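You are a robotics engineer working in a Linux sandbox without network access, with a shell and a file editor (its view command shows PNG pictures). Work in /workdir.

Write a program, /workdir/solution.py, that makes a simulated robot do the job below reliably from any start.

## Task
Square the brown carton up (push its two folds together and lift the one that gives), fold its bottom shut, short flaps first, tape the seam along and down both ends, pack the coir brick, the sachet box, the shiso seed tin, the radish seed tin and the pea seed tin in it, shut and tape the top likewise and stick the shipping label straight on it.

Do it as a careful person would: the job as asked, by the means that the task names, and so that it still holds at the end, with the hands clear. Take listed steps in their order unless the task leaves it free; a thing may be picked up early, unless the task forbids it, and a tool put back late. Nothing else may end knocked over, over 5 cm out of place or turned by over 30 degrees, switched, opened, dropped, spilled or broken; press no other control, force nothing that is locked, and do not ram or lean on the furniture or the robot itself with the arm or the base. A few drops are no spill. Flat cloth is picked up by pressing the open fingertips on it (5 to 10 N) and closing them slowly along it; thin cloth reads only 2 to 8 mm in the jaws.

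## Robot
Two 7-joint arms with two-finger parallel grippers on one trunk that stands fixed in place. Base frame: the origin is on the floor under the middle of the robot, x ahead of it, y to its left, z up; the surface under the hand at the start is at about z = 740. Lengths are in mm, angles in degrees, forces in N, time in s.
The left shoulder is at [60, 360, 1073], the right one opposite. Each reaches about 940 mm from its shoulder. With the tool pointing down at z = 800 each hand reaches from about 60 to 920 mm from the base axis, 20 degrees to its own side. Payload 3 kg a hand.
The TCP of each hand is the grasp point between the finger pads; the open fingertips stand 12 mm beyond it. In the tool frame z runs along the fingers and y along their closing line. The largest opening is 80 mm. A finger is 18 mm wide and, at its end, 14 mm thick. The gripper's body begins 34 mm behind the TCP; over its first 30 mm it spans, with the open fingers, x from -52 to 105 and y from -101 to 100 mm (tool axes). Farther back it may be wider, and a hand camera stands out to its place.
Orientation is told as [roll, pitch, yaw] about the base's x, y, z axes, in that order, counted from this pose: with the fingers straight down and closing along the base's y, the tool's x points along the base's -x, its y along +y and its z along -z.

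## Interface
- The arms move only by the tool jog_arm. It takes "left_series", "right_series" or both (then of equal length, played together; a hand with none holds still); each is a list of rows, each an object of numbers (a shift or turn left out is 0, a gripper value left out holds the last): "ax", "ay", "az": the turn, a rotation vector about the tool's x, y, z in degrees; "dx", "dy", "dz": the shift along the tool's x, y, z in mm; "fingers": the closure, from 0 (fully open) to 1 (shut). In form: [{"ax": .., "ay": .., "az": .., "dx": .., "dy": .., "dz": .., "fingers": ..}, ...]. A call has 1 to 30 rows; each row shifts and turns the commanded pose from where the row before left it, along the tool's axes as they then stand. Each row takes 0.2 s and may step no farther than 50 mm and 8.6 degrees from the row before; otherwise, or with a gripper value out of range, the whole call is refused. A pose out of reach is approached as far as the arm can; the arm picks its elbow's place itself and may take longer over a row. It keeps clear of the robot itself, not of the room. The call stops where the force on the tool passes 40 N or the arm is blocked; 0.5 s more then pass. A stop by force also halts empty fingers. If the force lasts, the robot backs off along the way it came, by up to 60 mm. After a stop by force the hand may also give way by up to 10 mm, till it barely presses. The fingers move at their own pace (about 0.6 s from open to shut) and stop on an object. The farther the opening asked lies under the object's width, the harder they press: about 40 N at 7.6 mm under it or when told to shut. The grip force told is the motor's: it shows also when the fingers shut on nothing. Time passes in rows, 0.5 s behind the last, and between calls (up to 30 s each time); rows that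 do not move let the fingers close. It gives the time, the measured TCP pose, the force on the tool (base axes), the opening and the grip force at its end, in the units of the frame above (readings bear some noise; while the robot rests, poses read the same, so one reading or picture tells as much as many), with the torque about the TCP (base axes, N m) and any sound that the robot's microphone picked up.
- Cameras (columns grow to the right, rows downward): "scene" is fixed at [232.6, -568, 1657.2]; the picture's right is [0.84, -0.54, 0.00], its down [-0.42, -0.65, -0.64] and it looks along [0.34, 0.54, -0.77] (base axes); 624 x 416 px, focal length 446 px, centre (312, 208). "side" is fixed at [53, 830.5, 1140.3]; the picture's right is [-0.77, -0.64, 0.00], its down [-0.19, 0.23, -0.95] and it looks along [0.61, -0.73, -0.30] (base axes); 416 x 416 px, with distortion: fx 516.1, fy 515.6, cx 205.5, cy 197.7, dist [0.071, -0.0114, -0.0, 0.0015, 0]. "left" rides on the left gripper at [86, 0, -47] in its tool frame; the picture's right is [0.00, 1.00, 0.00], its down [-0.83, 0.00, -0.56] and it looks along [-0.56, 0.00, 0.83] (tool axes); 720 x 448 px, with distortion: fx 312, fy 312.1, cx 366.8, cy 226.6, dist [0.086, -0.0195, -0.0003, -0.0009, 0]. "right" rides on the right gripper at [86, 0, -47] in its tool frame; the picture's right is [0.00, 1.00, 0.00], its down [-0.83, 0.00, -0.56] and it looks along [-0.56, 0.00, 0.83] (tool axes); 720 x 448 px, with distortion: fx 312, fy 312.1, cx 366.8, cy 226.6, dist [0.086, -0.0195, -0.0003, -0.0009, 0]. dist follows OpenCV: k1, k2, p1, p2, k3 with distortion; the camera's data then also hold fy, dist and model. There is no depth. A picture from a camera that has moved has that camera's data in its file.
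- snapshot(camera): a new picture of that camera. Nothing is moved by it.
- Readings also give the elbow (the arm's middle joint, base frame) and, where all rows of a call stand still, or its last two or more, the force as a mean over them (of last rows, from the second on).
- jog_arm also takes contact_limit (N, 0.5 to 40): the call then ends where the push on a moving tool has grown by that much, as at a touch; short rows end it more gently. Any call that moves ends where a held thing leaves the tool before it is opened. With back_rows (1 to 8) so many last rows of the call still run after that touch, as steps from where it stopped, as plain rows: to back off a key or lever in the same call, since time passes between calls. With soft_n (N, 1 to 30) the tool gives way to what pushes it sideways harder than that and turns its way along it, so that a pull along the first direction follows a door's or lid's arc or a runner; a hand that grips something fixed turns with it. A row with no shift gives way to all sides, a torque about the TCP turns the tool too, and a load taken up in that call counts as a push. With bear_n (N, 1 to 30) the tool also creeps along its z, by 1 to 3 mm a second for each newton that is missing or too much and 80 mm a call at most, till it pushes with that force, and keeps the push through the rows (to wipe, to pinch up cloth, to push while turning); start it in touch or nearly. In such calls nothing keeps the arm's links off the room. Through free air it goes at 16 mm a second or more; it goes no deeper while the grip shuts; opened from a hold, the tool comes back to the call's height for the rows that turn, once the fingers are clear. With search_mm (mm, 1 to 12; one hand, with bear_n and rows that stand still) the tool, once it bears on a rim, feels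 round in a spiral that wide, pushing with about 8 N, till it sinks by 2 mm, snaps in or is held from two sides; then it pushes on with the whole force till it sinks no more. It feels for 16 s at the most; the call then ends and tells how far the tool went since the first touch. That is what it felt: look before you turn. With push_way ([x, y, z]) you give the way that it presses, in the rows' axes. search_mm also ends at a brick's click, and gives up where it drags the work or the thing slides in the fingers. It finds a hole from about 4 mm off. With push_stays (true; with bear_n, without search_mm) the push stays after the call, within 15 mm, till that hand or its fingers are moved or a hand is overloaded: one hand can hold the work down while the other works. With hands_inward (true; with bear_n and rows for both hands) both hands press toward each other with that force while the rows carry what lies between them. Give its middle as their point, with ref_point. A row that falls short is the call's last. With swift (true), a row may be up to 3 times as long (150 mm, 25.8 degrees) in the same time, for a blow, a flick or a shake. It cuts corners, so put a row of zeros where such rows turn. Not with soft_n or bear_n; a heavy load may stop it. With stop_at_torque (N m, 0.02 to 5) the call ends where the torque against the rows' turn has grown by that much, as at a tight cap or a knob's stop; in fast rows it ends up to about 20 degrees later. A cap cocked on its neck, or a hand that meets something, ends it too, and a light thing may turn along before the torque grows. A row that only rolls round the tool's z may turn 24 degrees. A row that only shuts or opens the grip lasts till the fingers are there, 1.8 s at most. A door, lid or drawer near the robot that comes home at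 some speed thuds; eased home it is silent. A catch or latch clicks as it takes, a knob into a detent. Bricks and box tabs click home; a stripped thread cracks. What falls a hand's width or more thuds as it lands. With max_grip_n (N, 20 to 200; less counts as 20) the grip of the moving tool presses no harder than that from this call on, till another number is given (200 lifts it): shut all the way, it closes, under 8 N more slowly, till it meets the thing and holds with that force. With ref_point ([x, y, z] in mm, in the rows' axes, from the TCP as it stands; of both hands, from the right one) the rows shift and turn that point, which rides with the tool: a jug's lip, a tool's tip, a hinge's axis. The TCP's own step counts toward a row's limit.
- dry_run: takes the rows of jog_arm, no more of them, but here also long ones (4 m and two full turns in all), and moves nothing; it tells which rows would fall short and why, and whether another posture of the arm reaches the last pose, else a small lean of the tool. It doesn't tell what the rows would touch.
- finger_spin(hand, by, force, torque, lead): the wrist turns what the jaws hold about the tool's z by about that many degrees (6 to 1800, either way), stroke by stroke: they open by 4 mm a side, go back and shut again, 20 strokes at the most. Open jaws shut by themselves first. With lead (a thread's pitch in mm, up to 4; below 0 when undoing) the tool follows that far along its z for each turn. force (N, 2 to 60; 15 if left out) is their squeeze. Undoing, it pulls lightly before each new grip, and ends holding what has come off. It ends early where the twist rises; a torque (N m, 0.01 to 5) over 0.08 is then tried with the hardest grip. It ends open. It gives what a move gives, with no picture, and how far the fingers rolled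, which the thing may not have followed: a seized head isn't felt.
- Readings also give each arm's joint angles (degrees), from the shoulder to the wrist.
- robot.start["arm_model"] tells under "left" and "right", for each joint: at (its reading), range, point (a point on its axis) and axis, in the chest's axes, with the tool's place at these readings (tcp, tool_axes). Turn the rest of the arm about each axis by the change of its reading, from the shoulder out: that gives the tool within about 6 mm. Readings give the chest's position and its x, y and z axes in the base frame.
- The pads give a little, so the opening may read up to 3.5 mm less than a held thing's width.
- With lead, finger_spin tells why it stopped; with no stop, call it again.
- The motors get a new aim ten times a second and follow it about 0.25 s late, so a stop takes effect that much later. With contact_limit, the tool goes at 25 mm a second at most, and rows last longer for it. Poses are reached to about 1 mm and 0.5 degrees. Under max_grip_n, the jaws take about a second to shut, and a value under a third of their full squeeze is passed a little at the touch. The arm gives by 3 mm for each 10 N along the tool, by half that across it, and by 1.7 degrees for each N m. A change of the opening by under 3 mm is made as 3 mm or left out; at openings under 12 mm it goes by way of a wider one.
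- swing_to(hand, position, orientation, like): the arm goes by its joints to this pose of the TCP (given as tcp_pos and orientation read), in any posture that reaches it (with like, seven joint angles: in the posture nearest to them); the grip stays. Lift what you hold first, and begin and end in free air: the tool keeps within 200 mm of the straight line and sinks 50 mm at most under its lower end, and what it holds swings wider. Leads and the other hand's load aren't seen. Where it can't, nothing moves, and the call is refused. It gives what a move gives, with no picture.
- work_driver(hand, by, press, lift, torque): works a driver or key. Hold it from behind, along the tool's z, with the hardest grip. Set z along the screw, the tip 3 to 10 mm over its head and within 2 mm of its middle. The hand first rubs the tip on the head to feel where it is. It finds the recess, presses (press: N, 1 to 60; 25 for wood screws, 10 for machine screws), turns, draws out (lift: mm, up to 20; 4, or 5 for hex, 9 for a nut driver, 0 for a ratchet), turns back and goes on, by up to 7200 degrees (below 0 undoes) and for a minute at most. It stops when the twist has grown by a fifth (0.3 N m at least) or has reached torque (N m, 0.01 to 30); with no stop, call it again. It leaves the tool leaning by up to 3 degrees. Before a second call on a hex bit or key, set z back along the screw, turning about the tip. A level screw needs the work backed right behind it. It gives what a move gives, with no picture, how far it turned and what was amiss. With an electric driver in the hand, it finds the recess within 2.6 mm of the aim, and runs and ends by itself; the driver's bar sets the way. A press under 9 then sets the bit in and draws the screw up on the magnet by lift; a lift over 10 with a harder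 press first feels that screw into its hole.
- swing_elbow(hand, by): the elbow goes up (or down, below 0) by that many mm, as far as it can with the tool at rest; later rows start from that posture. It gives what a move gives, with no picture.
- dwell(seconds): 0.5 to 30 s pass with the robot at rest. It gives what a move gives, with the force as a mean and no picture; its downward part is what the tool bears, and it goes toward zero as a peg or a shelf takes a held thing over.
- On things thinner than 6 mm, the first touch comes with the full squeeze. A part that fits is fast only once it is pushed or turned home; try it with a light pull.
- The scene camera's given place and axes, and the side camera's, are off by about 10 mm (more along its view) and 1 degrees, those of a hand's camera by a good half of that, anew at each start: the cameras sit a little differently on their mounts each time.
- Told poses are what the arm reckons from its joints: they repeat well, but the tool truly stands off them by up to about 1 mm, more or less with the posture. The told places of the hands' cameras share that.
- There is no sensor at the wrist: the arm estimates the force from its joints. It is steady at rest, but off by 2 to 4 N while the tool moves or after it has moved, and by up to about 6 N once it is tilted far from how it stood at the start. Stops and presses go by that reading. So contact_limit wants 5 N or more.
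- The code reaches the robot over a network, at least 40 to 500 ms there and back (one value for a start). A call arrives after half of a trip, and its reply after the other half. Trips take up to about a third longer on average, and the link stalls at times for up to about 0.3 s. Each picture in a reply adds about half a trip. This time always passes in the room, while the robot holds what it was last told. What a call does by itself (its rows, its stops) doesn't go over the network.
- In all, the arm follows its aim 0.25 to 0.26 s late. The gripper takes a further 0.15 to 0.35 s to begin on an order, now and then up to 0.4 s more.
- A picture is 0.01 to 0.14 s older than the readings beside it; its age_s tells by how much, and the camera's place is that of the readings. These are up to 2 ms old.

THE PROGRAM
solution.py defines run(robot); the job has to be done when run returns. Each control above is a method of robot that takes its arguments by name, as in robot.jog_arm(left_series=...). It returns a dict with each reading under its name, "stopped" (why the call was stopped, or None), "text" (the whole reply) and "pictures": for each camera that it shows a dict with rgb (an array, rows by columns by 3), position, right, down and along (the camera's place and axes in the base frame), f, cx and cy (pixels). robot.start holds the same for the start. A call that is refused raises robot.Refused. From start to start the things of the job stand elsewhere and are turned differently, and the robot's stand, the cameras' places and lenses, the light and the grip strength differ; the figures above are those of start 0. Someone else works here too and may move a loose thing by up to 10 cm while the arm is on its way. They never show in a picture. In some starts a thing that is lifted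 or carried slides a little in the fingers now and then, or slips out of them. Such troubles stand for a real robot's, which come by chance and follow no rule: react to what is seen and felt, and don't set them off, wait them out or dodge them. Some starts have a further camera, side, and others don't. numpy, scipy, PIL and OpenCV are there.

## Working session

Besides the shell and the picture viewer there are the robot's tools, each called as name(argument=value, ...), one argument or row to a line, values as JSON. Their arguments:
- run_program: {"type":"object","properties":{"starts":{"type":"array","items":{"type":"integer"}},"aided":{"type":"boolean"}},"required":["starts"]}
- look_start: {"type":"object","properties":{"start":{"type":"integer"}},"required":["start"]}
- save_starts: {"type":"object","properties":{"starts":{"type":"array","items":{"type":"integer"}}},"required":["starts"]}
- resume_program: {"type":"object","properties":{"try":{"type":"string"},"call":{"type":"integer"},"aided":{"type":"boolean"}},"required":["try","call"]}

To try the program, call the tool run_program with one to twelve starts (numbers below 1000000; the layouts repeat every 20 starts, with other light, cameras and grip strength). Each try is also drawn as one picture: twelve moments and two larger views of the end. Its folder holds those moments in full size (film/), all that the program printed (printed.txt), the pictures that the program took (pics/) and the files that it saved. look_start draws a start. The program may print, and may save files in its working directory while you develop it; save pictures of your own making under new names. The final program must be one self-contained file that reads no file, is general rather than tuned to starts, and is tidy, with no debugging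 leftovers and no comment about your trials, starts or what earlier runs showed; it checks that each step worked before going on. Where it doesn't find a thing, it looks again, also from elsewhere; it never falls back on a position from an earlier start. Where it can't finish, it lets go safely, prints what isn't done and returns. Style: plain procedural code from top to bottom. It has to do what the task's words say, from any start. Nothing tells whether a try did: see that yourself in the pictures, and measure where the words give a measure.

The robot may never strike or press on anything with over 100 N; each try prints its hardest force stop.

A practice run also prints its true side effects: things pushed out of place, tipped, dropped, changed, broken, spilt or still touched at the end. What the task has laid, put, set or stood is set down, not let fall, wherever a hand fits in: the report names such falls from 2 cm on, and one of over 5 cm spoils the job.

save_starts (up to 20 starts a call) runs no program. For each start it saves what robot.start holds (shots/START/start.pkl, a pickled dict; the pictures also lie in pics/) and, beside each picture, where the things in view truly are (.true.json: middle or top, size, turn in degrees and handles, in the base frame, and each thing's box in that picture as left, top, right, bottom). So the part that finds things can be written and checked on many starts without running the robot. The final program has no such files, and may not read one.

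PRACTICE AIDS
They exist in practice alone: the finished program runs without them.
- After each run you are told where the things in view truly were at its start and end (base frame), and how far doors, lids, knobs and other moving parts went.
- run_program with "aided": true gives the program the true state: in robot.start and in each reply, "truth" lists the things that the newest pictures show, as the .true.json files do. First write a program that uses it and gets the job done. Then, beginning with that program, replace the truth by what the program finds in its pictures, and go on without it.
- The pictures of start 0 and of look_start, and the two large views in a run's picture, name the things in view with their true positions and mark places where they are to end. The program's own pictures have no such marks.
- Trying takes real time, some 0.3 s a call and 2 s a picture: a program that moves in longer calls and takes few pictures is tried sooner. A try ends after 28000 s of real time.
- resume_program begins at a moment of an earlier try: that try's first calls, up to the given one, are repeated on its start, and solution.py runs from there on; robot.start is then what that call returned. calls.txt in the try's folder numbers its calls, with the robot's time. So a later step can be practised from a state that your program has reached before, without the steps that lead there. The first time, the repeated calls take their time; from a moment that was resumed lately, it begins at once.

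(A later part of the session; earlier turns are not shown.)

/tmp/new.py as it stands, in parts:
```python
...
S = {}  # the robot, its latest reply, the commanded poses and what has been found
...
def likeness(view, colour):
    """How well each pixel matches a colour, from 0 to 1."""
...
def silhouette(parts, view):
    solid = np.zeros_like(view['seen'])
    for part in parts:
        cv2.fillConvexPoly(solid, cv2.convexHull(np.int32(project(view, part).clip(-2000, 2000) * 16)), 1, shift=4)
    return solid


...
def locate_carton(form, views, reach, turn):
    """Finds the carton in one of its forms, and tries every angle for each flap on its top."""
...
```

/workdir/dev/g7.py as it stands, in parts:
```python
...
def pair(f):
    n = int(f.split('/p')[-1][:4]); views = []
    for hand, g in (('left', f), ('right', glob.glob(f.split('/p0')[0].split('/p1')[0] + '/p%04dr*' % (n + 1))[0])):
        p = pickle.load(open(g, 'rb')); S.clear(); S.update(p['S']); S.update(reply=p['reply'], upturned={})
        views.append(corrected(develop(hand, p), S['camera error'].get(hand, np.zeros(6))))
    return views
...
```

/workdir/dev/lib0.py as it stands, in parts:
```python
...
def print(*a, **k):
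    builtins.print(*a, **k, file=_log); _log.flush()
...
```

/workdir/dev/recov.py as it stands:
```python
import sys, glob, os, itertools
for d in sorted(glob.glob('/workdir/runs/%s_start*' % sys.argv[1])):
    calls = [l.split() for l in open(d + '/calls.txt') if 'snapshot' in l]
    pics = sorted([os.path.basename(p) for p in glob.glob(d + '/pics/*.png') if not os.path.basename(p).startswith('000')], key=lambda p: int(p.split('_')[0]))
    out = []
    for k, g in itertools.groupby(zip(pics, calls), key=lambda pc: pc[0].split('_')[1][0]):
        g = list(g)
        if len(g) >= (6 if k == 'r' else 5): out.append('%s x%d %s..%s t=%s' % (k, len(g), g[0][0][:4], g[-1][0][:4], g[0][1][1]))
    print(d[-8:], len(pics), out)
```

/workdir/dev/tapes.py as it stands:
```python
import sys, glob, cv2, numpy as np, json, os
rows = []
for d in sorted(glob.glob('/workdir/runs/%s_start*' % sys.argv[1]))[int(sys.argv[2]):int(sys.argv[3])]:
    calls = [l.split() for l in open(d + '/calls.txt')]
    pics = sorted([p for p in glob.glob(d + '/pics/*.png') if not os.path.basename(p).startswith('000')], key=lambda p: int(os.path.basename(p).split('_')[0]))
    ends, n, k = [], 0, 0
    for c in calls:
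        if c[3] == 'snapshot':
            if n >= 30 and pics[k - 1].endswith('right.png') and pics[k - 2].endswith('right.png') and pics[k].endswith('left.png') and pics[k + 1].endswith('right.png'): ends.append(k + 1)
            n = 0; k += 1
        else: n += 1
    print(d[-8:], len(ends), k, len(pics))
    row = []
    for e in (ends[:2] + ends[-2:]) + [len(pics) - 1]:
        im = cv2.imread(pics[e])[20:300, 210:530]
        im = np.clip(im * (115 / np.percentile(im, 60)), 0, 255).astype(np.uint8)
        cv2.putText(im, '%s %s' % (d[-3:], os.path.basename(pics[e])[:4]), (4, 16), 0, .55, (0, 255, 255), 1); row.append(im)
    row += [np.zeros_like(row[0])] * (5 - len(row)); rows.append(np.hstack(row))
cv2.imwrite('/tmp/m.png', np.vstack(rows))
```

View /tmp/m.png

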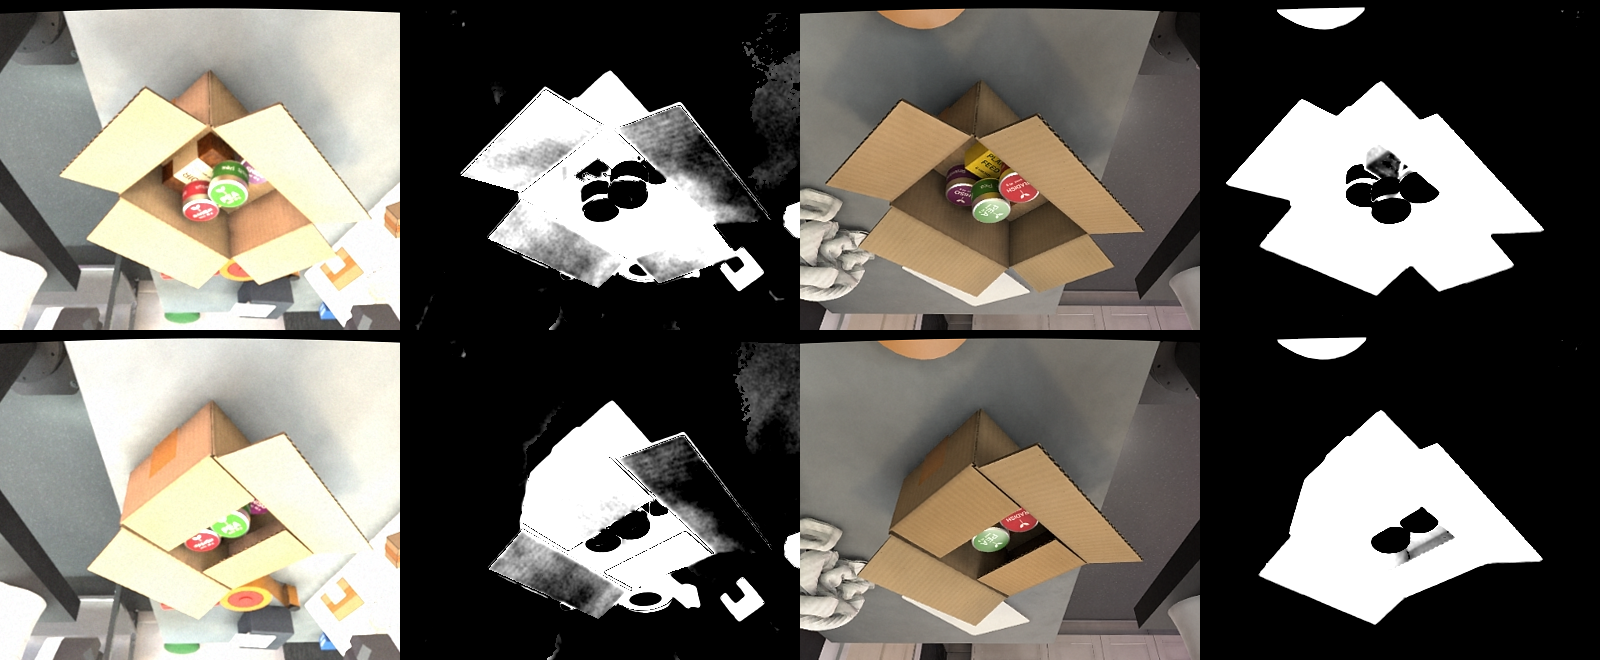

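```bash
cd /workdir/dev; ls; cat g7.py; grep -n "BURNT" -n src/*.py; diff -r src src_v5
```

```text
arm.py
b1.py
b2.py
c1.py
c10.py
c2.py
c3.py
c4.py
c5.py
c6.py
c7.py
c8.py
c9.py
cl0.py
dl.sh
e1.py
e10.py
e11.py
e12.py
e13.py
e14.py
e15.py
e16.py
e17.py
e18.py
e19.py
e2.py
e20.py
e21.py
e22.py
e23.py
e24.py
e25.py
e26.py
e27.py
e28.py
e29.py
e3.py
e30.py
e31.py
e32.py
e33.py
e34.py
e35.py
e36.py
e37.py
e38.py
e39.py
e4.py
e5.py
e6.py
e7.py
e8.py
e9.py
ed.py
end0.py
f1.py
f2.py
final_v1.py
final_v2.py
final_v3.py
final_v4.py
final_v5.py
fl0.py
g1.py
g2.py
g3.py
g4.py
g5.py
g6.py
g7.py
gl.sh
gun0.py
h1.py
h2.py
h3.py
h4.py
h5.py
h6.py
k1.py
k10.py
k11.py
k12.py
k13.py
k14.py
k15.py
k16.py
k17.py
k18.py
k19.py
k2.py
k20.py
k21.py
k3.py
k4.py
k5.py
k6.py
k7.py
k8.py
k9.py
kin.py
kin2.py
kin_stub.py
last.sh
lay.py
lay2.py
layouts.pkl
layouts.py
lg.sh
lib0.py
lint.py
mk.sh
mk2.sh
mm.py
mont.py
off.py
off2.py
pack_snug.py
recov.py
rep.sh
see_sift.py
sq0.py
src
src_aided
src_v2
src_v3
src_v4
src_v5
sw.py
t_drag.py
t_drop.py
tapes.py
tl.pkl
tl.py
tl2.pkl
tl2.py
tl3.py
top.py
top2.py
tp.py
truth_all.pkl
v1.py
v2.py
v3.py
vh.py
vis.py
import sys, glob, pickle, numpy as np, cv2, shutil
shutil.copy('/workdir/solution.py', '/tmp/new.py'); sys.path.insert(0, '/tmp')
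from new import *
np.set_printoptions(precision=0, suppress=True, linewidth=200)
def pair(f):
    n = int(f.split('/p')[-1][:4]); views = []
    for hand, g in (('left', f), ('right', glob.glob(f.split('/p0')[0].split('/p1')[0] + '/p%04dr*' % (n + 1))[0])):
        p = pickle.load(open(g, 'rb')); S.clear(); S.update(p['S']); S.update(reply=p['reply'], upturned={})
        views.append(corrected(develop(hand, p), S['camera error'].get(hand, np.zeros(6))))
    return views
if __name__ == '__main__':
    rows = []
    for n in (686, 720):
        views = pair(glob.glob('/workdir/runs/158_start1000/p%04dl*' % n)[0]); row = []
        for v in views:
            row.append(np.clip(v['rgb'], 0, 255).astype(np.uint8)[:330, 160:560, ::-1])
            row.append(cv2.cvtColor((255 * likeness(v, 'card')).astype(np.uint8), cv2.COLOR_GRAY2BGR)[:330, 160:560])
        rows.append(np.hstack(row))
    cv2.imwrite('/tmp/m.png', np.vstack(rows))
src/fit.py:20:BURNT_COLOURS = {
src/fit.py:38:        if colour in BURNT_COLOURS and grey.mean() > 165:
src/fit.py:39:            np.copyto(view['likeness'][colour], match(BURNT_COLOURS[colour]), where=rgb[..., 0] > 245)
diff -r src/find.py src_v5/find.py
84,90d83
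< def find_board(views):
<     """Finds the picking board under the goods. Where glare hides its edges, the goods alone tell its place."""
<     S['at']['picking board'] = V(*np.mean([S['at'][name][:2] for name in GOODS], 0), S['at']['sachet box'][2])
<     with suppress(Trouble):
<         find('left', 'picking board', S['at']['picking board'], views, 60)
< 
< 
109c102,103
<     find_board(views['left'])
---
>     under_goods = V(*np.mean([S['at'][name][:2] for name in GOODS], 0), S['at']['sachet box'][2])
>     find('left', 'picking board', under_goods, views['left'], 60)
diff -r src/fit.py src_v5/fit.py
19,25d18
< # The same for the pixels whose red is burnt out, where a camera is overexposed: there card turns yellow and yellow fades.
< BURNT_COLOURS = {
<     'card': ((17, 68), (0.11, 2), (0, 9)),
<     'yellow': ((48, 68), (0.13, 2), (0, 9)),
<     'white': ((-999, 999), (-1, 0.1), (0, 9)),
<     'pale': ((-999, 999), (-1, 0.1), (0, 9)),
< }
30,33d22
<     def match(bounds):
<         ranges = zip(((hue + 100) % 360 - 100, saturation, brightness), bounds, (6, 0.1, 0.3))
<         return np.clip([np.minimum(value - low, high - value) / blur + 0.5 for value, (low, high), blur in ranges], 0, 1).prod(0)
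< 
35,39c24,28
<         rgb, grey = np.maximum(cv2.GaussianBlur(view['rgb'], (0, 0), 0.8), 1), S['grey'][view['hand']]
<         hue, saturation, brightness = cv2.split(cv2.cvtColor((rgb / grey).astype(np.float32), cv2.COLOR_RGB2HSV))
<         view['likeness'][colour] = match(COLOURS[colour])
<         if colour in BURNT_COLOURS and grey.mean() > 165:
<             np.copyto(view['likeness'][colour], match(BURNT_COLOURS[colour]), where=rgb[..., 0] > 245)
---
>         balanced = np.maximum(cv2.GaussianBlur(view['rgb'], (0, 0), 0.8), 1) / S['grey'][view['hand']]
>         hue, saturation, brightness = cv2.split(cv2.cvtColor(balanced.astype(np.float32), cv2.COLOR_RGB2HSV))
>         ranges = zip(((hue + 100) % 360 - 100, saturation, brightness), COLOURS[colour], (6, 0.1, 0.3))
>         inside = [np.minimum(value - low, high - value) / blur + 0.5 for value, (low, high), blur in ranges]
>         view['likeness'][colour] = np.clip(inside, 0, 1).prod(0)
Only in src: t3.py
```

```bash
cd /workdir/dev; cat src/fit.py
```

```text
# ---------------------------------------------------------------- finding shapes in pictures

CAMERA_SPREAD = V(5, 5, 8, 0.6, 0.6, 0.6)  # how far a hand's camera may sit off its told place and axes

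# Ranges of hue (degrees), saturation and brightness, with the table's grey taken as neutral and 1.
COLOURS = {
    'card': ((17, 46), (0.22, 2), (0.1, 9)),
    'coir': ((12, 28), (0.45, 2), (0.1, 1.25)),
    'yellow': ((40, 64), (0.27, 2), (0.7, 9)),
    'purple': ((-68, -20), (0.13, 2), (0.2, 9)),
    'red': ((-15, 11), (0.18, 2), (0.3, 9)),
    'red to orange': ((-15, 40), (0.4, 2), (0.1, 9)),
    'green': ((78, 140), (0.14, 2), (0.2, 9)),
    'white': ((-999, 999), (-1, 0.24), (1.28, 9)),
    'pale': ((-999, 999), (-1, 0.14), (1.25, 9)),
}
# The same for the pixels whose red is burnt out, where a camera is overexposed: there card turns yellow and yellow fades.
BURNT_COLOURS = {
    'card': ((17, 68), (0.11, 2), (0, 9)),
    'yellow': ((48, 68), (0.13, 2), (0, 9)),
    'white': ((-999, 999), (-1, 0.1), (0, 9)),
    'pale': ((-999, 999), (-1, 0.1), (0, 9)),
}


def likeness(view, colour):
    """How well each pixel matches a colour, from 0 to 1."""
    def match(bounds):
        ranges = zip(((hue + 100) % 360 - 100, saturation, brightness), bounds, (6, 0.1, 0.3))
        return np.clip([np.minimum(value - low, high - value) / blur + 0.5 for value, (low, high), blur in ranges], 0, 1).prod(0)

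    if colour not in view['likeness']:
        rgb, grey = np.maximum(cv2.GaussianBlur(view['rgb'], (0, 0), 0.8), 1), S['grey'][view['hand']]
        hue, saturation, brightness = cv2.split(cv2.cvtColor((rgb / grey).astype(np.float32), cv2.COLOR_RGB2HSV))
        view['likeness'][colour] = match(COLOURS[colour])
        if colour in BURNT_COLOURS and grey.mean() > 165:
            np.copyto(view['likeness'][colour], match(BURNT_COLOURS[colour]), where=rgb[..., 0] > 245)
    return view['likeness'][colour]


def outline(parts, view):
    """Points along the visible outline of some convex parts, each as a blend of their corners, and the outward direction at each."""
    corners = project(view, np.concatenate(parts)).clip(-2000, 2000)
    solid, unity = np.zeros_like(view['seen']), np.eye(len(corners))
    blends, normals, first = [], [], 0
    for part in parts:
        hull = first + cv2.convexHull(corners[first:first + len(part)].astype(np.float32), returnPoints=False)[:, 0]
        cv2.fillConvexPoly(solid, np.int32(corners[hull] * 16), 1, shift=4)
        first += len(part)
        for a, b in zip(hull, np.roll(hull, -1)):
            (dx, dy), length = corners[b] - corners[a], np.linalg.norm(corners[b] - corners[a])
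            count = int(length / 4 + 0.6)
            blends += [unity[a] + (unity[b] - unity[a]) * (k + 0.5) / count for k in range(count)]
            normals += [(dy / length, -dx / length)] * count if count else []
    blends, normals = np.reshape(blends, (-1, len(corners))), np.reshape(normals, (-1, 2))
    pixels = project(view, blends @ np.concatenate(parts))
    outer = sample(solid, (pixels + 3 * normals)[None])[0] < 0.1
    visible = outer & (sample(view['seen'], pixels[None])[0] > 0.9)
    return blends[visible], normals[visible], pixels[visible], outer.sum()


def edges(parts, view, colour, reach):
    """Where the thing's colour ends near each point of its outline, and how clear an edge that is."""
    blends, normals, pixels, whole = outline(parts, view)
    steps = np.arange(-reach - 3, reach + 3.1, 0.5)
    lines = pixels[:, None] + normals[:, None] * steps[:, None]
    alike, rgb = sample(likeness(view, colour), lines), sample(view['rgb'], lines)
    drop = np.maximum(alike[:, :-12] + alike[:, 1:-11] - alike[:, 11:-1] - alike[:, 12:], 0) / 2
    contrast = np.linalg.norm(rgb[:, 4:-8] - rgb[:, 8:-4], axis=2) * (sample(view['seen'], lines)[:, 6:-6] > 0.9)
    strength = contrast * (drop > 0.3)
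    best = np.argmax(np.sqrt(strength) * drop / (1 + (steps[6:-6] / reach) ** 2), 1)
    near = (abs(np.arange(strength.shape[1]) - best[:, None]) <= 3) * strength ** 3 + 1e-9
    offset = near @ steps[6:-6] / near.sum(1)
    rows = np.arange(len(best))
    return blends, normals, pixels + normals * offset[:, None], drop[rows, best] * (strength[rows, best] > 4), whole


def fit_all(things, guesses, views):
    """Fits the outlines of things to the pictures, and with them the error of any camera that is not yet calibrated.

    Gives the things' figures, each camera's error and the share of outline that lies on edges."""
    loose = {view['hand'] for view in views} - set(S['camera error'])
    guesses = [*guesses, np.zeros(6), np.zeros(6)]
    spread = np.concatenate([thing['spread'] for thing in things] + [CAMERA_SPREAD * (hand in loose) for hand in HANDS])
    guess, change = np.concatenate(guesses), np.zeros(len(spread))

    def unpack(change):
        *figures, left, right = np.split(guess + change * spread, np.cumsum([len(part) for part in guesses[:-1]]))
        return figures, {'left': left, 'right': right}

    def scene(change):
        figures, errors = unpack(change)
        cameras = [corrected(view, errors[view['hand']]) for view in views]
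        shapes = [thing['shape'](*own) for thing, own in zip(things, figures)]
        return [(parts, view, thing['colour']) for parts, thing in zip(shapes, things) for view in cameras]

    def misses(change):
        return np.concatenate([((project(view, blends @ np.concatenate(parts)) - pixels) * normals).sum(1)
                               for (parts, view, _), (blends, normals, pixels, *_) in zip(scene(change), found)])

    for reach in (16, 12, 8, 5, 3, 2):
        found = [edges(*sight, reach) for sight in scene(change)]
        clear, miss = np.concatenate([edge[3] for edge in found]), misses(change)
        nudged = [misses(change + 0.01 * axis) if axis @ spread else miss for axis in np.eye(len(guess))]
        slopes = np.transpose(np.array(nudged) - miss) / 0.01
        step = np.zeros(len(guess))
        for scale in np.geomspace(reach, 0.2 * reach + 0.3, 6):
            weighted = slopes.T * clear / (1 + ((miss + slopes @ step) / scale) ** 2) ** 2
            step = -np.linalg.solve(weighted @ slopes + 4 * np.eye(len(guess)), weighted @ miss + 4 * change)
        change += step
    on_edges = ((abs(miss + slopes @ step) < 1.3) & (clear > 0)).sum()
    return *unpack(change), on_edges / max(len(miss), 0.6 * sum(edge[4] for edge in found), 1)


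def fit(thing, guess, views):
    figures, _, share = fit_all([thing], [guess], views)
    return share / thing['clear'], figures[0]


def best_few(places, scores):
    """The six places that score best, none of them near another."""
    best = []
    for _ in range(6):
        best.append(places[np.argmax(scores)])
        scores = np.where(np.linalg.norm(places - best[-1], axis=1) < 27, -1, scores)
    return best


def likely_places(thing, guess, views, reach, turn):
    """The few places and headings within reach at which a thing falls on its colour and its surroundings do not."""
    offsets = plan_grid(V(0, 0, 0), reach, max(reach / 30, 4)).reshape(-1, 3)
    rng, scores, moves = np.random.default_rng(0), [], []

    def share(points):
        pixels = [project(view, points + offsets[:, None]) for view in views]
        seen = sum(sample(view['seen'], px).mean(1) for view, px in zip(views, pixels))
        alike = sum(sample(likeness(view, thing['colour']) * view['seen'], px).mean(1) for view, px in zip(views, pixels))
        return alike / (seen + 0.3)

    for by in np.linspace(-turn, turn, 2 * int(np.ceil(turn / 12)) + 1):
        parts = thing['shape'](*guess[:2], guess[2] + by, *guess[3:])
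        inside = np.concatenate([rng.dirichlet(np.full(len(part), 1.5 / len(part)), 120 // len(parts)) @ part for part in parts])
        rim = np.concatenate([(part + np.roll(part, k, 0)) / 2 for part in parts for k in (0, 2)])
        scores.append(share(inside) - 0.8 * share(rim + 0.5 * (rim - rim.mean(0))))
        moves.append(offsets + V(0, 0, by))
    return [guess + np.pad(by, (0, len(guess) - 3)) for by in best_few(np.concatenate(moves), np.concatenate(scores))]


def locate(thing, guess, views, reach=130):
    """Finds a thing near a guess. Gives how well it fits, near 1 if well, and its figures: x, y, heading and any more."""
    fits = [fit(thing, guess, views)]
    if fits[0][0] < 0.8:
        fits += [fit(thing, start, views) for start in likely_places(thing, guess, views, reach, thing['turn'])]
    return fit(thing, max(fits, key=lambda result: result[0])[1], views)
```

```bash
cd /workdir/dev; cat > g8.py <<'EOF'
from g7 import *
rows = []
for n in (686, 720):
    views = pair(glob.glob('/workdir/runs/158_start1000/p%04dl*' % n)[0]); v = views[0]
    print(S['grey'])
    rgb = np.maximum(cv2.GaussianBlur(v['rgb'], (0, 0), 0.8), 1)
    h, s, b = cv2.split(cv2.cvtColor((rgb / S['grey']['left']).astype(np.float32), cv2.COLOR_RGB2HSV))
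    h2, s2, b2 = cv2.split(cv2.cvtColor((rgb / 255).astype(np.float32), cv2.COLOR_RGB2HSV))
    im = np.clip(v['rgb'], 0, 255).astype(np.uint8)[:330, 160:560, ::-1].copy()
    g = lambda a: cv2.applyColorMap(np.clip(a, 0, 255).astype(np.uint8)[:330, 160:560], cv2.COLORMAP_JET)
    rows.append(np.hstack([im, g(h * 255 / 120), g(s * 255 / 0.4), g(likeness(v, 'card') * 255)]))
cv2.imwrite('/tmp/m.png', np.vstack(rows))
EOF
python3 g8.py; python3 recov.py 157; cat src/find.py
```

```text
{'left': array([254., 254., 254.], dtype=float32), 'right': array([124., 118., 109.], dtype=float32)}
{'left': array([254., 254., 254.], dtype=float32), 'right': array([124., 118., 109.], dtype=float32)}
tart1000 76 ['l x6 045_..076_ t=58.2', 'l x6 110_..140_ t=141.6', 'l x6 179_..205_ t=229.8', 'l x5 238_..255_ t=312.3']
tart1001 172 []
tart1003 168 []
tart1005 172 []
tart1009 176 []
tart1013 211 ['l x7 730_..751_ t=1041.4', 'r x18 880_..952_ t=1271.3']
tart1014 206 ['l x7 554_..591_ t=820.0', 'l x11 596_..652_ t=875.0', 'l x6 657_..671_ t=961.6']
tart1016 172 []
tart1018 202 ['l x7 673_..693_ t=1022.1', 'r x18 816_..883_ t=1242.7']
tart1019 168 []


# ---------------------------------------------------------------- looking for things

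FITS = 0.6  # a thing counts as found where it fits better than this
VIEWPOINTS = [(V(-120, 0, 290), 0), (V(-10, 110, 270), -70), (V(-190, 40, 240), -15), (V(-10, -110, 270), 70), (V(30, 0, 290), 0)]
LOW_VIEWPOINTS = [(V(-154, 184, 220), -50), (V(0, 240, 220), -90), (V(184, 154, 220), -125)]


def looking_at(hand, target, viewpoint, farthest=580):
    """The pose in which a hand's camera looks at a place from a viewpoint: an offset from it, and a heading."""
    offset, heading = viewpoint[0] * V(1, SIDE[hand], 1), viewpoint[1] * SIDE[hand]
    target = np.clip(V(*target[:2], 770), V(460, -480, 0), V(farthest, 450, 999))
    return place(frame(-offset, Rz(heading) @ V(-1, 0, 0)) @ Ry(34.2), V(86, 0, -47), target + offset)


def look_round(targets, viewpoints, farthest=580):
    """Takes pictures from these viewpoints round each hand's target."""
    ways = {hand: [looking_at(hand, target, viewpoint, farthest) for viewpoint in viewpoints] for hand, target in targets.items()}
    get_ready(ways)
    views = {hand: [] for hand in ways}
    for k in range(len(viewpoints)):
        with suppress(FellShort):
            move({hand: [way[k]] for hand, way in ways.items()})
        for hand in ways:
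            views[hand].append(snap(hand))
    return views


def look_of(name):
    return S['upturned'].get(name, LOOKS[name])


def find(hand, name, guess, views, reach=130):
    """Finds a thing in these pictures or else in new ones from elsewhere, and notes where it is."""
    look = look_of(name)
    quality, figures = locate(look, guess, views, reach)
    for viewpoint in VIEWPOINTS:
        if quality < FITS:
            ready(hand, [looking_at(hand, guess, viewpoint)])
            quality, figures = locate(look, guess, [snap(hand)], 250)
    if quality < FITS:
        raise Trouble('the %s is not to be seen' % name)
    S['at'][name] = figures


def approach(hand, name, opening, way_for):
    """Takes a hand through the first two poses of the way to a thing, till that is seen to stay in place. Gives the way."""
    stays = False
    for _ in range(5):
        was = S['at'][name]
        ready(hand, way_for(was))
        go(hand, way_for(was)[1], opening=opening)
        if stays:
            return way_for(was)
        settle()
        there = S['reply']
        find(hand, name, was, [snap(hand)])
        stays = (abs(S['at'][name] - was) < 8).all()
        if stays and S['reply'] is there:
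            return way_for(S['at'][name])
    raise Trouble('the %s does not stay in its place' % name)


def table_grey(views, middle):
    grid = plan_grid(V(*middle[:2], TABLE), 220, 10)
    colours = [sample(view['rgb'], project(view, grid))[sample(view['seen'], project(view, grid)) > 0.9] for view in views]
    return np.median(np.concatenate(colours), 0)


def calibrate(hand, names, guess, views):
    """Learns how a hand's camera is off, from the things that show clearly in its views. Gives the views corrected."""
    S['grey'][hand] = table_grey(views, guess)
    found = [(LOOKS[name], *locate(LOOKS[name], S['at'].get(name, guess), views[:1], 160)) for name in names]
    clear = [(thing, figures) for thing, quality, figures in found if quality > FITS]
    things, guesses = zip((LOOKS['flat'], carton_guess('flat')), *clear)
    _, errors, share = fit_all(things, guesses, views)
    if share < 0.3 or len(things) < 2:
        raise Trouble('the views of the %s camera do not agree' % hand)
    S['camera error'][hand] = errors[hand]
    return [corrected(view, errors[hand]) for view in views]


def find_board(views):
    """Finds the picking board under the goods. Where glare hides its edges, the goods alone tell its place."""
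    S['at']['picking board'] = V(*np.mean([S['at'][name][:2] for name in GOODS], 0), S['at']['sachet box'][2])
    with suppress(Trouble):
        find('left', 'picking board', S['at']['picking board'], views, 60)


def survey():
    """Looks at both sides of the table from all round, calibrates the hands' cameras and finds the things."""
    middles = {hand: V(540, 370 * SIDE[hand], 0) for hand in HANDS}
    S['at'], S['camera error'] = {}, {}
    ready_both([[looking_at(hand, middles[hand], (V(-150, 0, 310), 0)) for hand in HANDS]])
    set_opening(HANDS, 80)
    first = {hand: [snap(hand)] for hand in HANDS}
    S['grey'] = {hand: table_grey(first[hand], middles[hand]) for hand in HANDS}
    middles['left'] = np.median([locate(LOOKS[name], middles['left'], first['left'], 250)[1] for name in GOODS], 0) * V(1, 1, 0)
    find('right', 'tape gun', middles['right'], first['right'], 250)
    find('right', 'label', S['at']['tape gun'] * V(1, 1, 0) + V(25, -175, 0), first['right'], 75)
    middles['right'], S['shelf'] = (S['at']['tape gun'] + S['at']['label']) / 2, S['at']['label'][0] + 45
    views = look_round(middles, VIEWPOINTS)
    find_carton()
    for hand, names in ('left', list(GOODS)), ('right', ['tape gun', 'label']):
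        views[hand] = calibrate(hand, names, middles[hand], views[hand])
        for name in names:
            find(hand, name, S['at'].get(name, middles[hand]), views[hand], 160)
    find_board(views['left'])
    x, gun = S['at']['label'][0], clear_of_feeder(S['at']['tape gun'], 3)
    S['spot'], S['gun home'], S['seen at'] = V(np.clip(550, x - 100, x + 15), gun[1] + 272, 0), S['at']['tape gun'].copy(), None


def carton_guess(form):
    return V(*S['centre'][:2], S['heading'], S['skew'], *S['flaps'])[:len(LOOKS[form]['spread'])]


def silhouette(parts, view):
    solid = np.zeros_like(view['seen'])
    for part in parts:
        cv2.fillConvexPoly(solid, cv2.convexHull(np.int32(project(view, part).clip(-2000, 2000) * 16)), 1, shift=4)
    return solid


def past(parts, view):
    """The same picture, with what these parts cover masked out."""
    return dict(view, seen=view['seen'] * (1 - silhouette(parts, view)))


def carton_top():
    body, *top_flaps = LOOKS[S['form']]['shape'](*carton_guess(S['form']))
    return [body[1::2], *top_flaps]


def coverage(parts, views, colour):
    """The pixels of a colour that the parts cover, less those of other colours."""
    return sum(np.vdot(silhouette(parts, view) * view['seen'], likeness(view, colour) - 0.5) for view in views)


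def locate_carton(form, views, reach, turn):
    """Finds the carton in one of its forms, and tries every angle for each flap on its top."""
    _, figures = locate(dict(LOOKS[form], turn=turn), carton_guess(form), views, reach)
    for k in range(4, len(figures)):
        trials = [np.where(np.arange(8) == k, angle, figures) for angle in [figures[k], *range(-90, 91, 6)]]
        scores = [coverage(LOOKS[form]['shape'](*trial), views, 'card') for trial in trials]
        if max(scores) > scores[0] + 150:
            figures = trials[np.argmax(scores)]
    return *fit(LOOKS[form], figures, views), form


def look_at_carton(forms, shift, reach, turn):
    """Looks down on the carton from both sides, and notes how it stands if it fits one of these forms."""
    ready_both([[(S['centre'] + V(shift, 230 * side, 1075), Rx(-20 * side) @ Rz(-90 * side) @ DOWN) for side in (1, -1)]])
    set_opening(['left'] if S['pinching'] else HANDS, 80)
    S['views'] = [snap(hand) for hand in HANDS]
    quality, figures, form = max((locate_carton(form, S['views'], reach, turn) for form in forms), key=lambda found: found[0])
    if quality > FITS:
        x, y, heading, skew, *angles = np.pad(figures, (0, 8 - len(figures)))
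        S.update(centre=V(x, y, 0), heading=nearest(heading, -5, 180), skew=skew, flaps=np.minimum(angles, 90))
        S['form'], S['top'], S['seen at'] = form, TOPS.get(form), S['reply']


def find_carton(*new_forms):
    """Gives the carton's pose. If a hand has moved since it was last seen, looks for it, in its last form or a new one."""
    for scope in ((-20, 130, 36), (-80, 250, 90), (30, 250, 90)):
        if S['seen at'] is not S['reply']:
            look_at_carton({S['form'], *new_forms}, *scope)
    if S['seen at'] is not S['reply']:
        raise Trouble('the carton is not to be seen')
    return flat(S['centre'], S['heading'])


def has_form(form):
    find_carton(form)
    return S['form'] == form


def make_sure_of_carton():
    """Looks from where the hands are whether someone has moved the carton."""
    guess = carton_guess(S['form'])
    quality, figures = locate(LOOKS[S['form']], guess, [snap(hand) for hand in HANDS])
    if quality > 0.5 and np.linalg.norm(figures[:2] - guess[:2]) > 12:
        raise Trouble('the carton has been moved')
```

View /tmp/m.png

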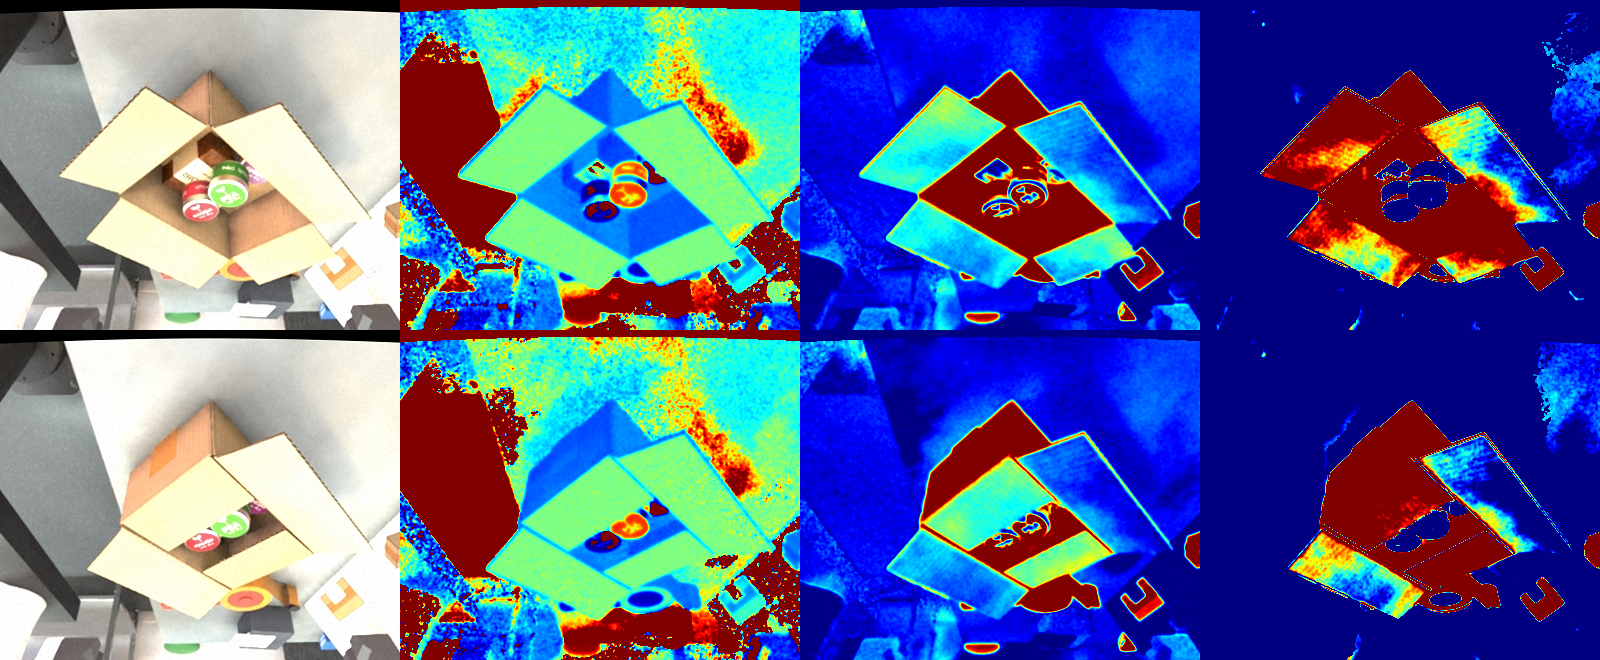

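```bash
cd /workdir/dev; grep -n "coverage(" src/*.py; cat > g9.py <<'EOF'
from g7 import *
import new
def cov2(parts, views, colour):
    total = 0
    for view in views:
        alike = likeness(view, colour)
        if S['grey'][view['hand']].mean() > 165:
            alike = np.maximum(alike, 0.5 * (view['rgb'][..., 1] > 248))
        total += np.vdot(silhouette(parts, view) * view['seen'], alike - 0.5)
    return total
old = new.coverage
for f in sorted(glob.glob('/workdir/runs/158_start1000/p*l_find_carton.pkl'))[-9:]:
    try:
        views = pair(f)
    except Exception as e:
        print(f, e); continue
    print(f.split('/')[-1], S['form'], np.array(S['flaps']))
    for c in (old, cov2):
        new.coverage = c
        q, fig, _ = locate_carton(S['form'], views, 130, 36)
        print('   ', round(q, 2), fig)
EOF
timeout 100 python3 g9.py; cd /workdir; python3 dev/tapes.py 157 1 6; cp /tmp/m.png /tmp/m1.png;  python3 dev/tapes.py 157 6 10; cp /tmp/m.png /tmp/m2.png
```

```text
src/find.py:135:def coverage(parts, views, colour):
src/find.py:145:        scores = [coverage(LOOKS[form]['shape'](*trial), views, 'card') for trial in trials]
src/pack.py:53:    heading = max(figures[2] + V(0, 180), key=lambda to: coverage(laid([lid], *figures[:2], to), views, LOOKS[name]['colour']))
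p0547l_find_carton.pkl upright [  8. -68. -74. -70.]
    0.91 [549.  -8. -49.  -1. -68. -68. -74. -70.]
    0.91 [549.  -8. -49.  -1. -68. -68. -74. -70.]
p0567l_find_carton.pkl upright [-68. -68. -74. -70.]
    0.75 [549.  -8. -49.  -1.   8. -68. -74. -70.]
    0.82 [549.  -8. -49.  -1. -68. -68. -74. -70.]
p0591l_find_carton.pkl upright [  8. -68. -74. -70.]
    0.89 [549.  -8. -49.  -1. -68. -68. -74. -70.]
    0.89 [549.  -8. -49.  -1. -68. -68. -74. -70.]
p0624l_find_carton.pkl upright [-68. -68. -74. -70.]
    0.75 [551.  -7. -48.  -1.   9. -68. -74. -70.]
    0.84 [551.  -7. -48.  -1. -68. -68. -74. -70.]
p0655l_find_carton.pkl upright [  9. -68. -74. -70.]
    0.76 [551.  -7. -48.  -1.   9. -68. -74. -70.]
    0.85 [551.  -7. -48.  -1. -68. -68. -74. -70.]
p0686l_find_carton.pkl upright [  9. -68. -74. -70.]
    0.76 [551.  -7. -48.  -1.   8. -68. -74. -70.]
    0.87 [551.  -7. -48.  -1. -68. -68. -74. -70.]
p0702l_find_carton.pkl upright [  8. -68. -12. -12.]
    0.96 [552.  -8. -48.  -1. -68. -68. -15. -13.]
    0.96 [552.  -8. -48.  -1. -68. -68. -15. -13.]
p0720l_find_carton.pkl upright [-68. -68.  88.  88.]
    0.65 [552.  -8. -49.  -1.   8. -68.  91.  26.]
    0.75 [553.  -8. -49.  -1. -68. -69.  91.  91.]
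p0737l_find_carton.pkl upright [  8. -68.  88.  88.]
    0.65 [552.  -8. -49.  -1.   9. -68.  92.  26.]
    0.78 [552.  -8. -49.  -1. -69. -68.  92.  89.]
tart1001 4 172 172
tart1003 4 168 168
tart1005 4 172 172
tart1009 4 176 176
tart1013 4 211 211
tart1014 5 206 206
tart1016 4 172 172
tart1018 4 202 202
tart1019 4 168 168
```

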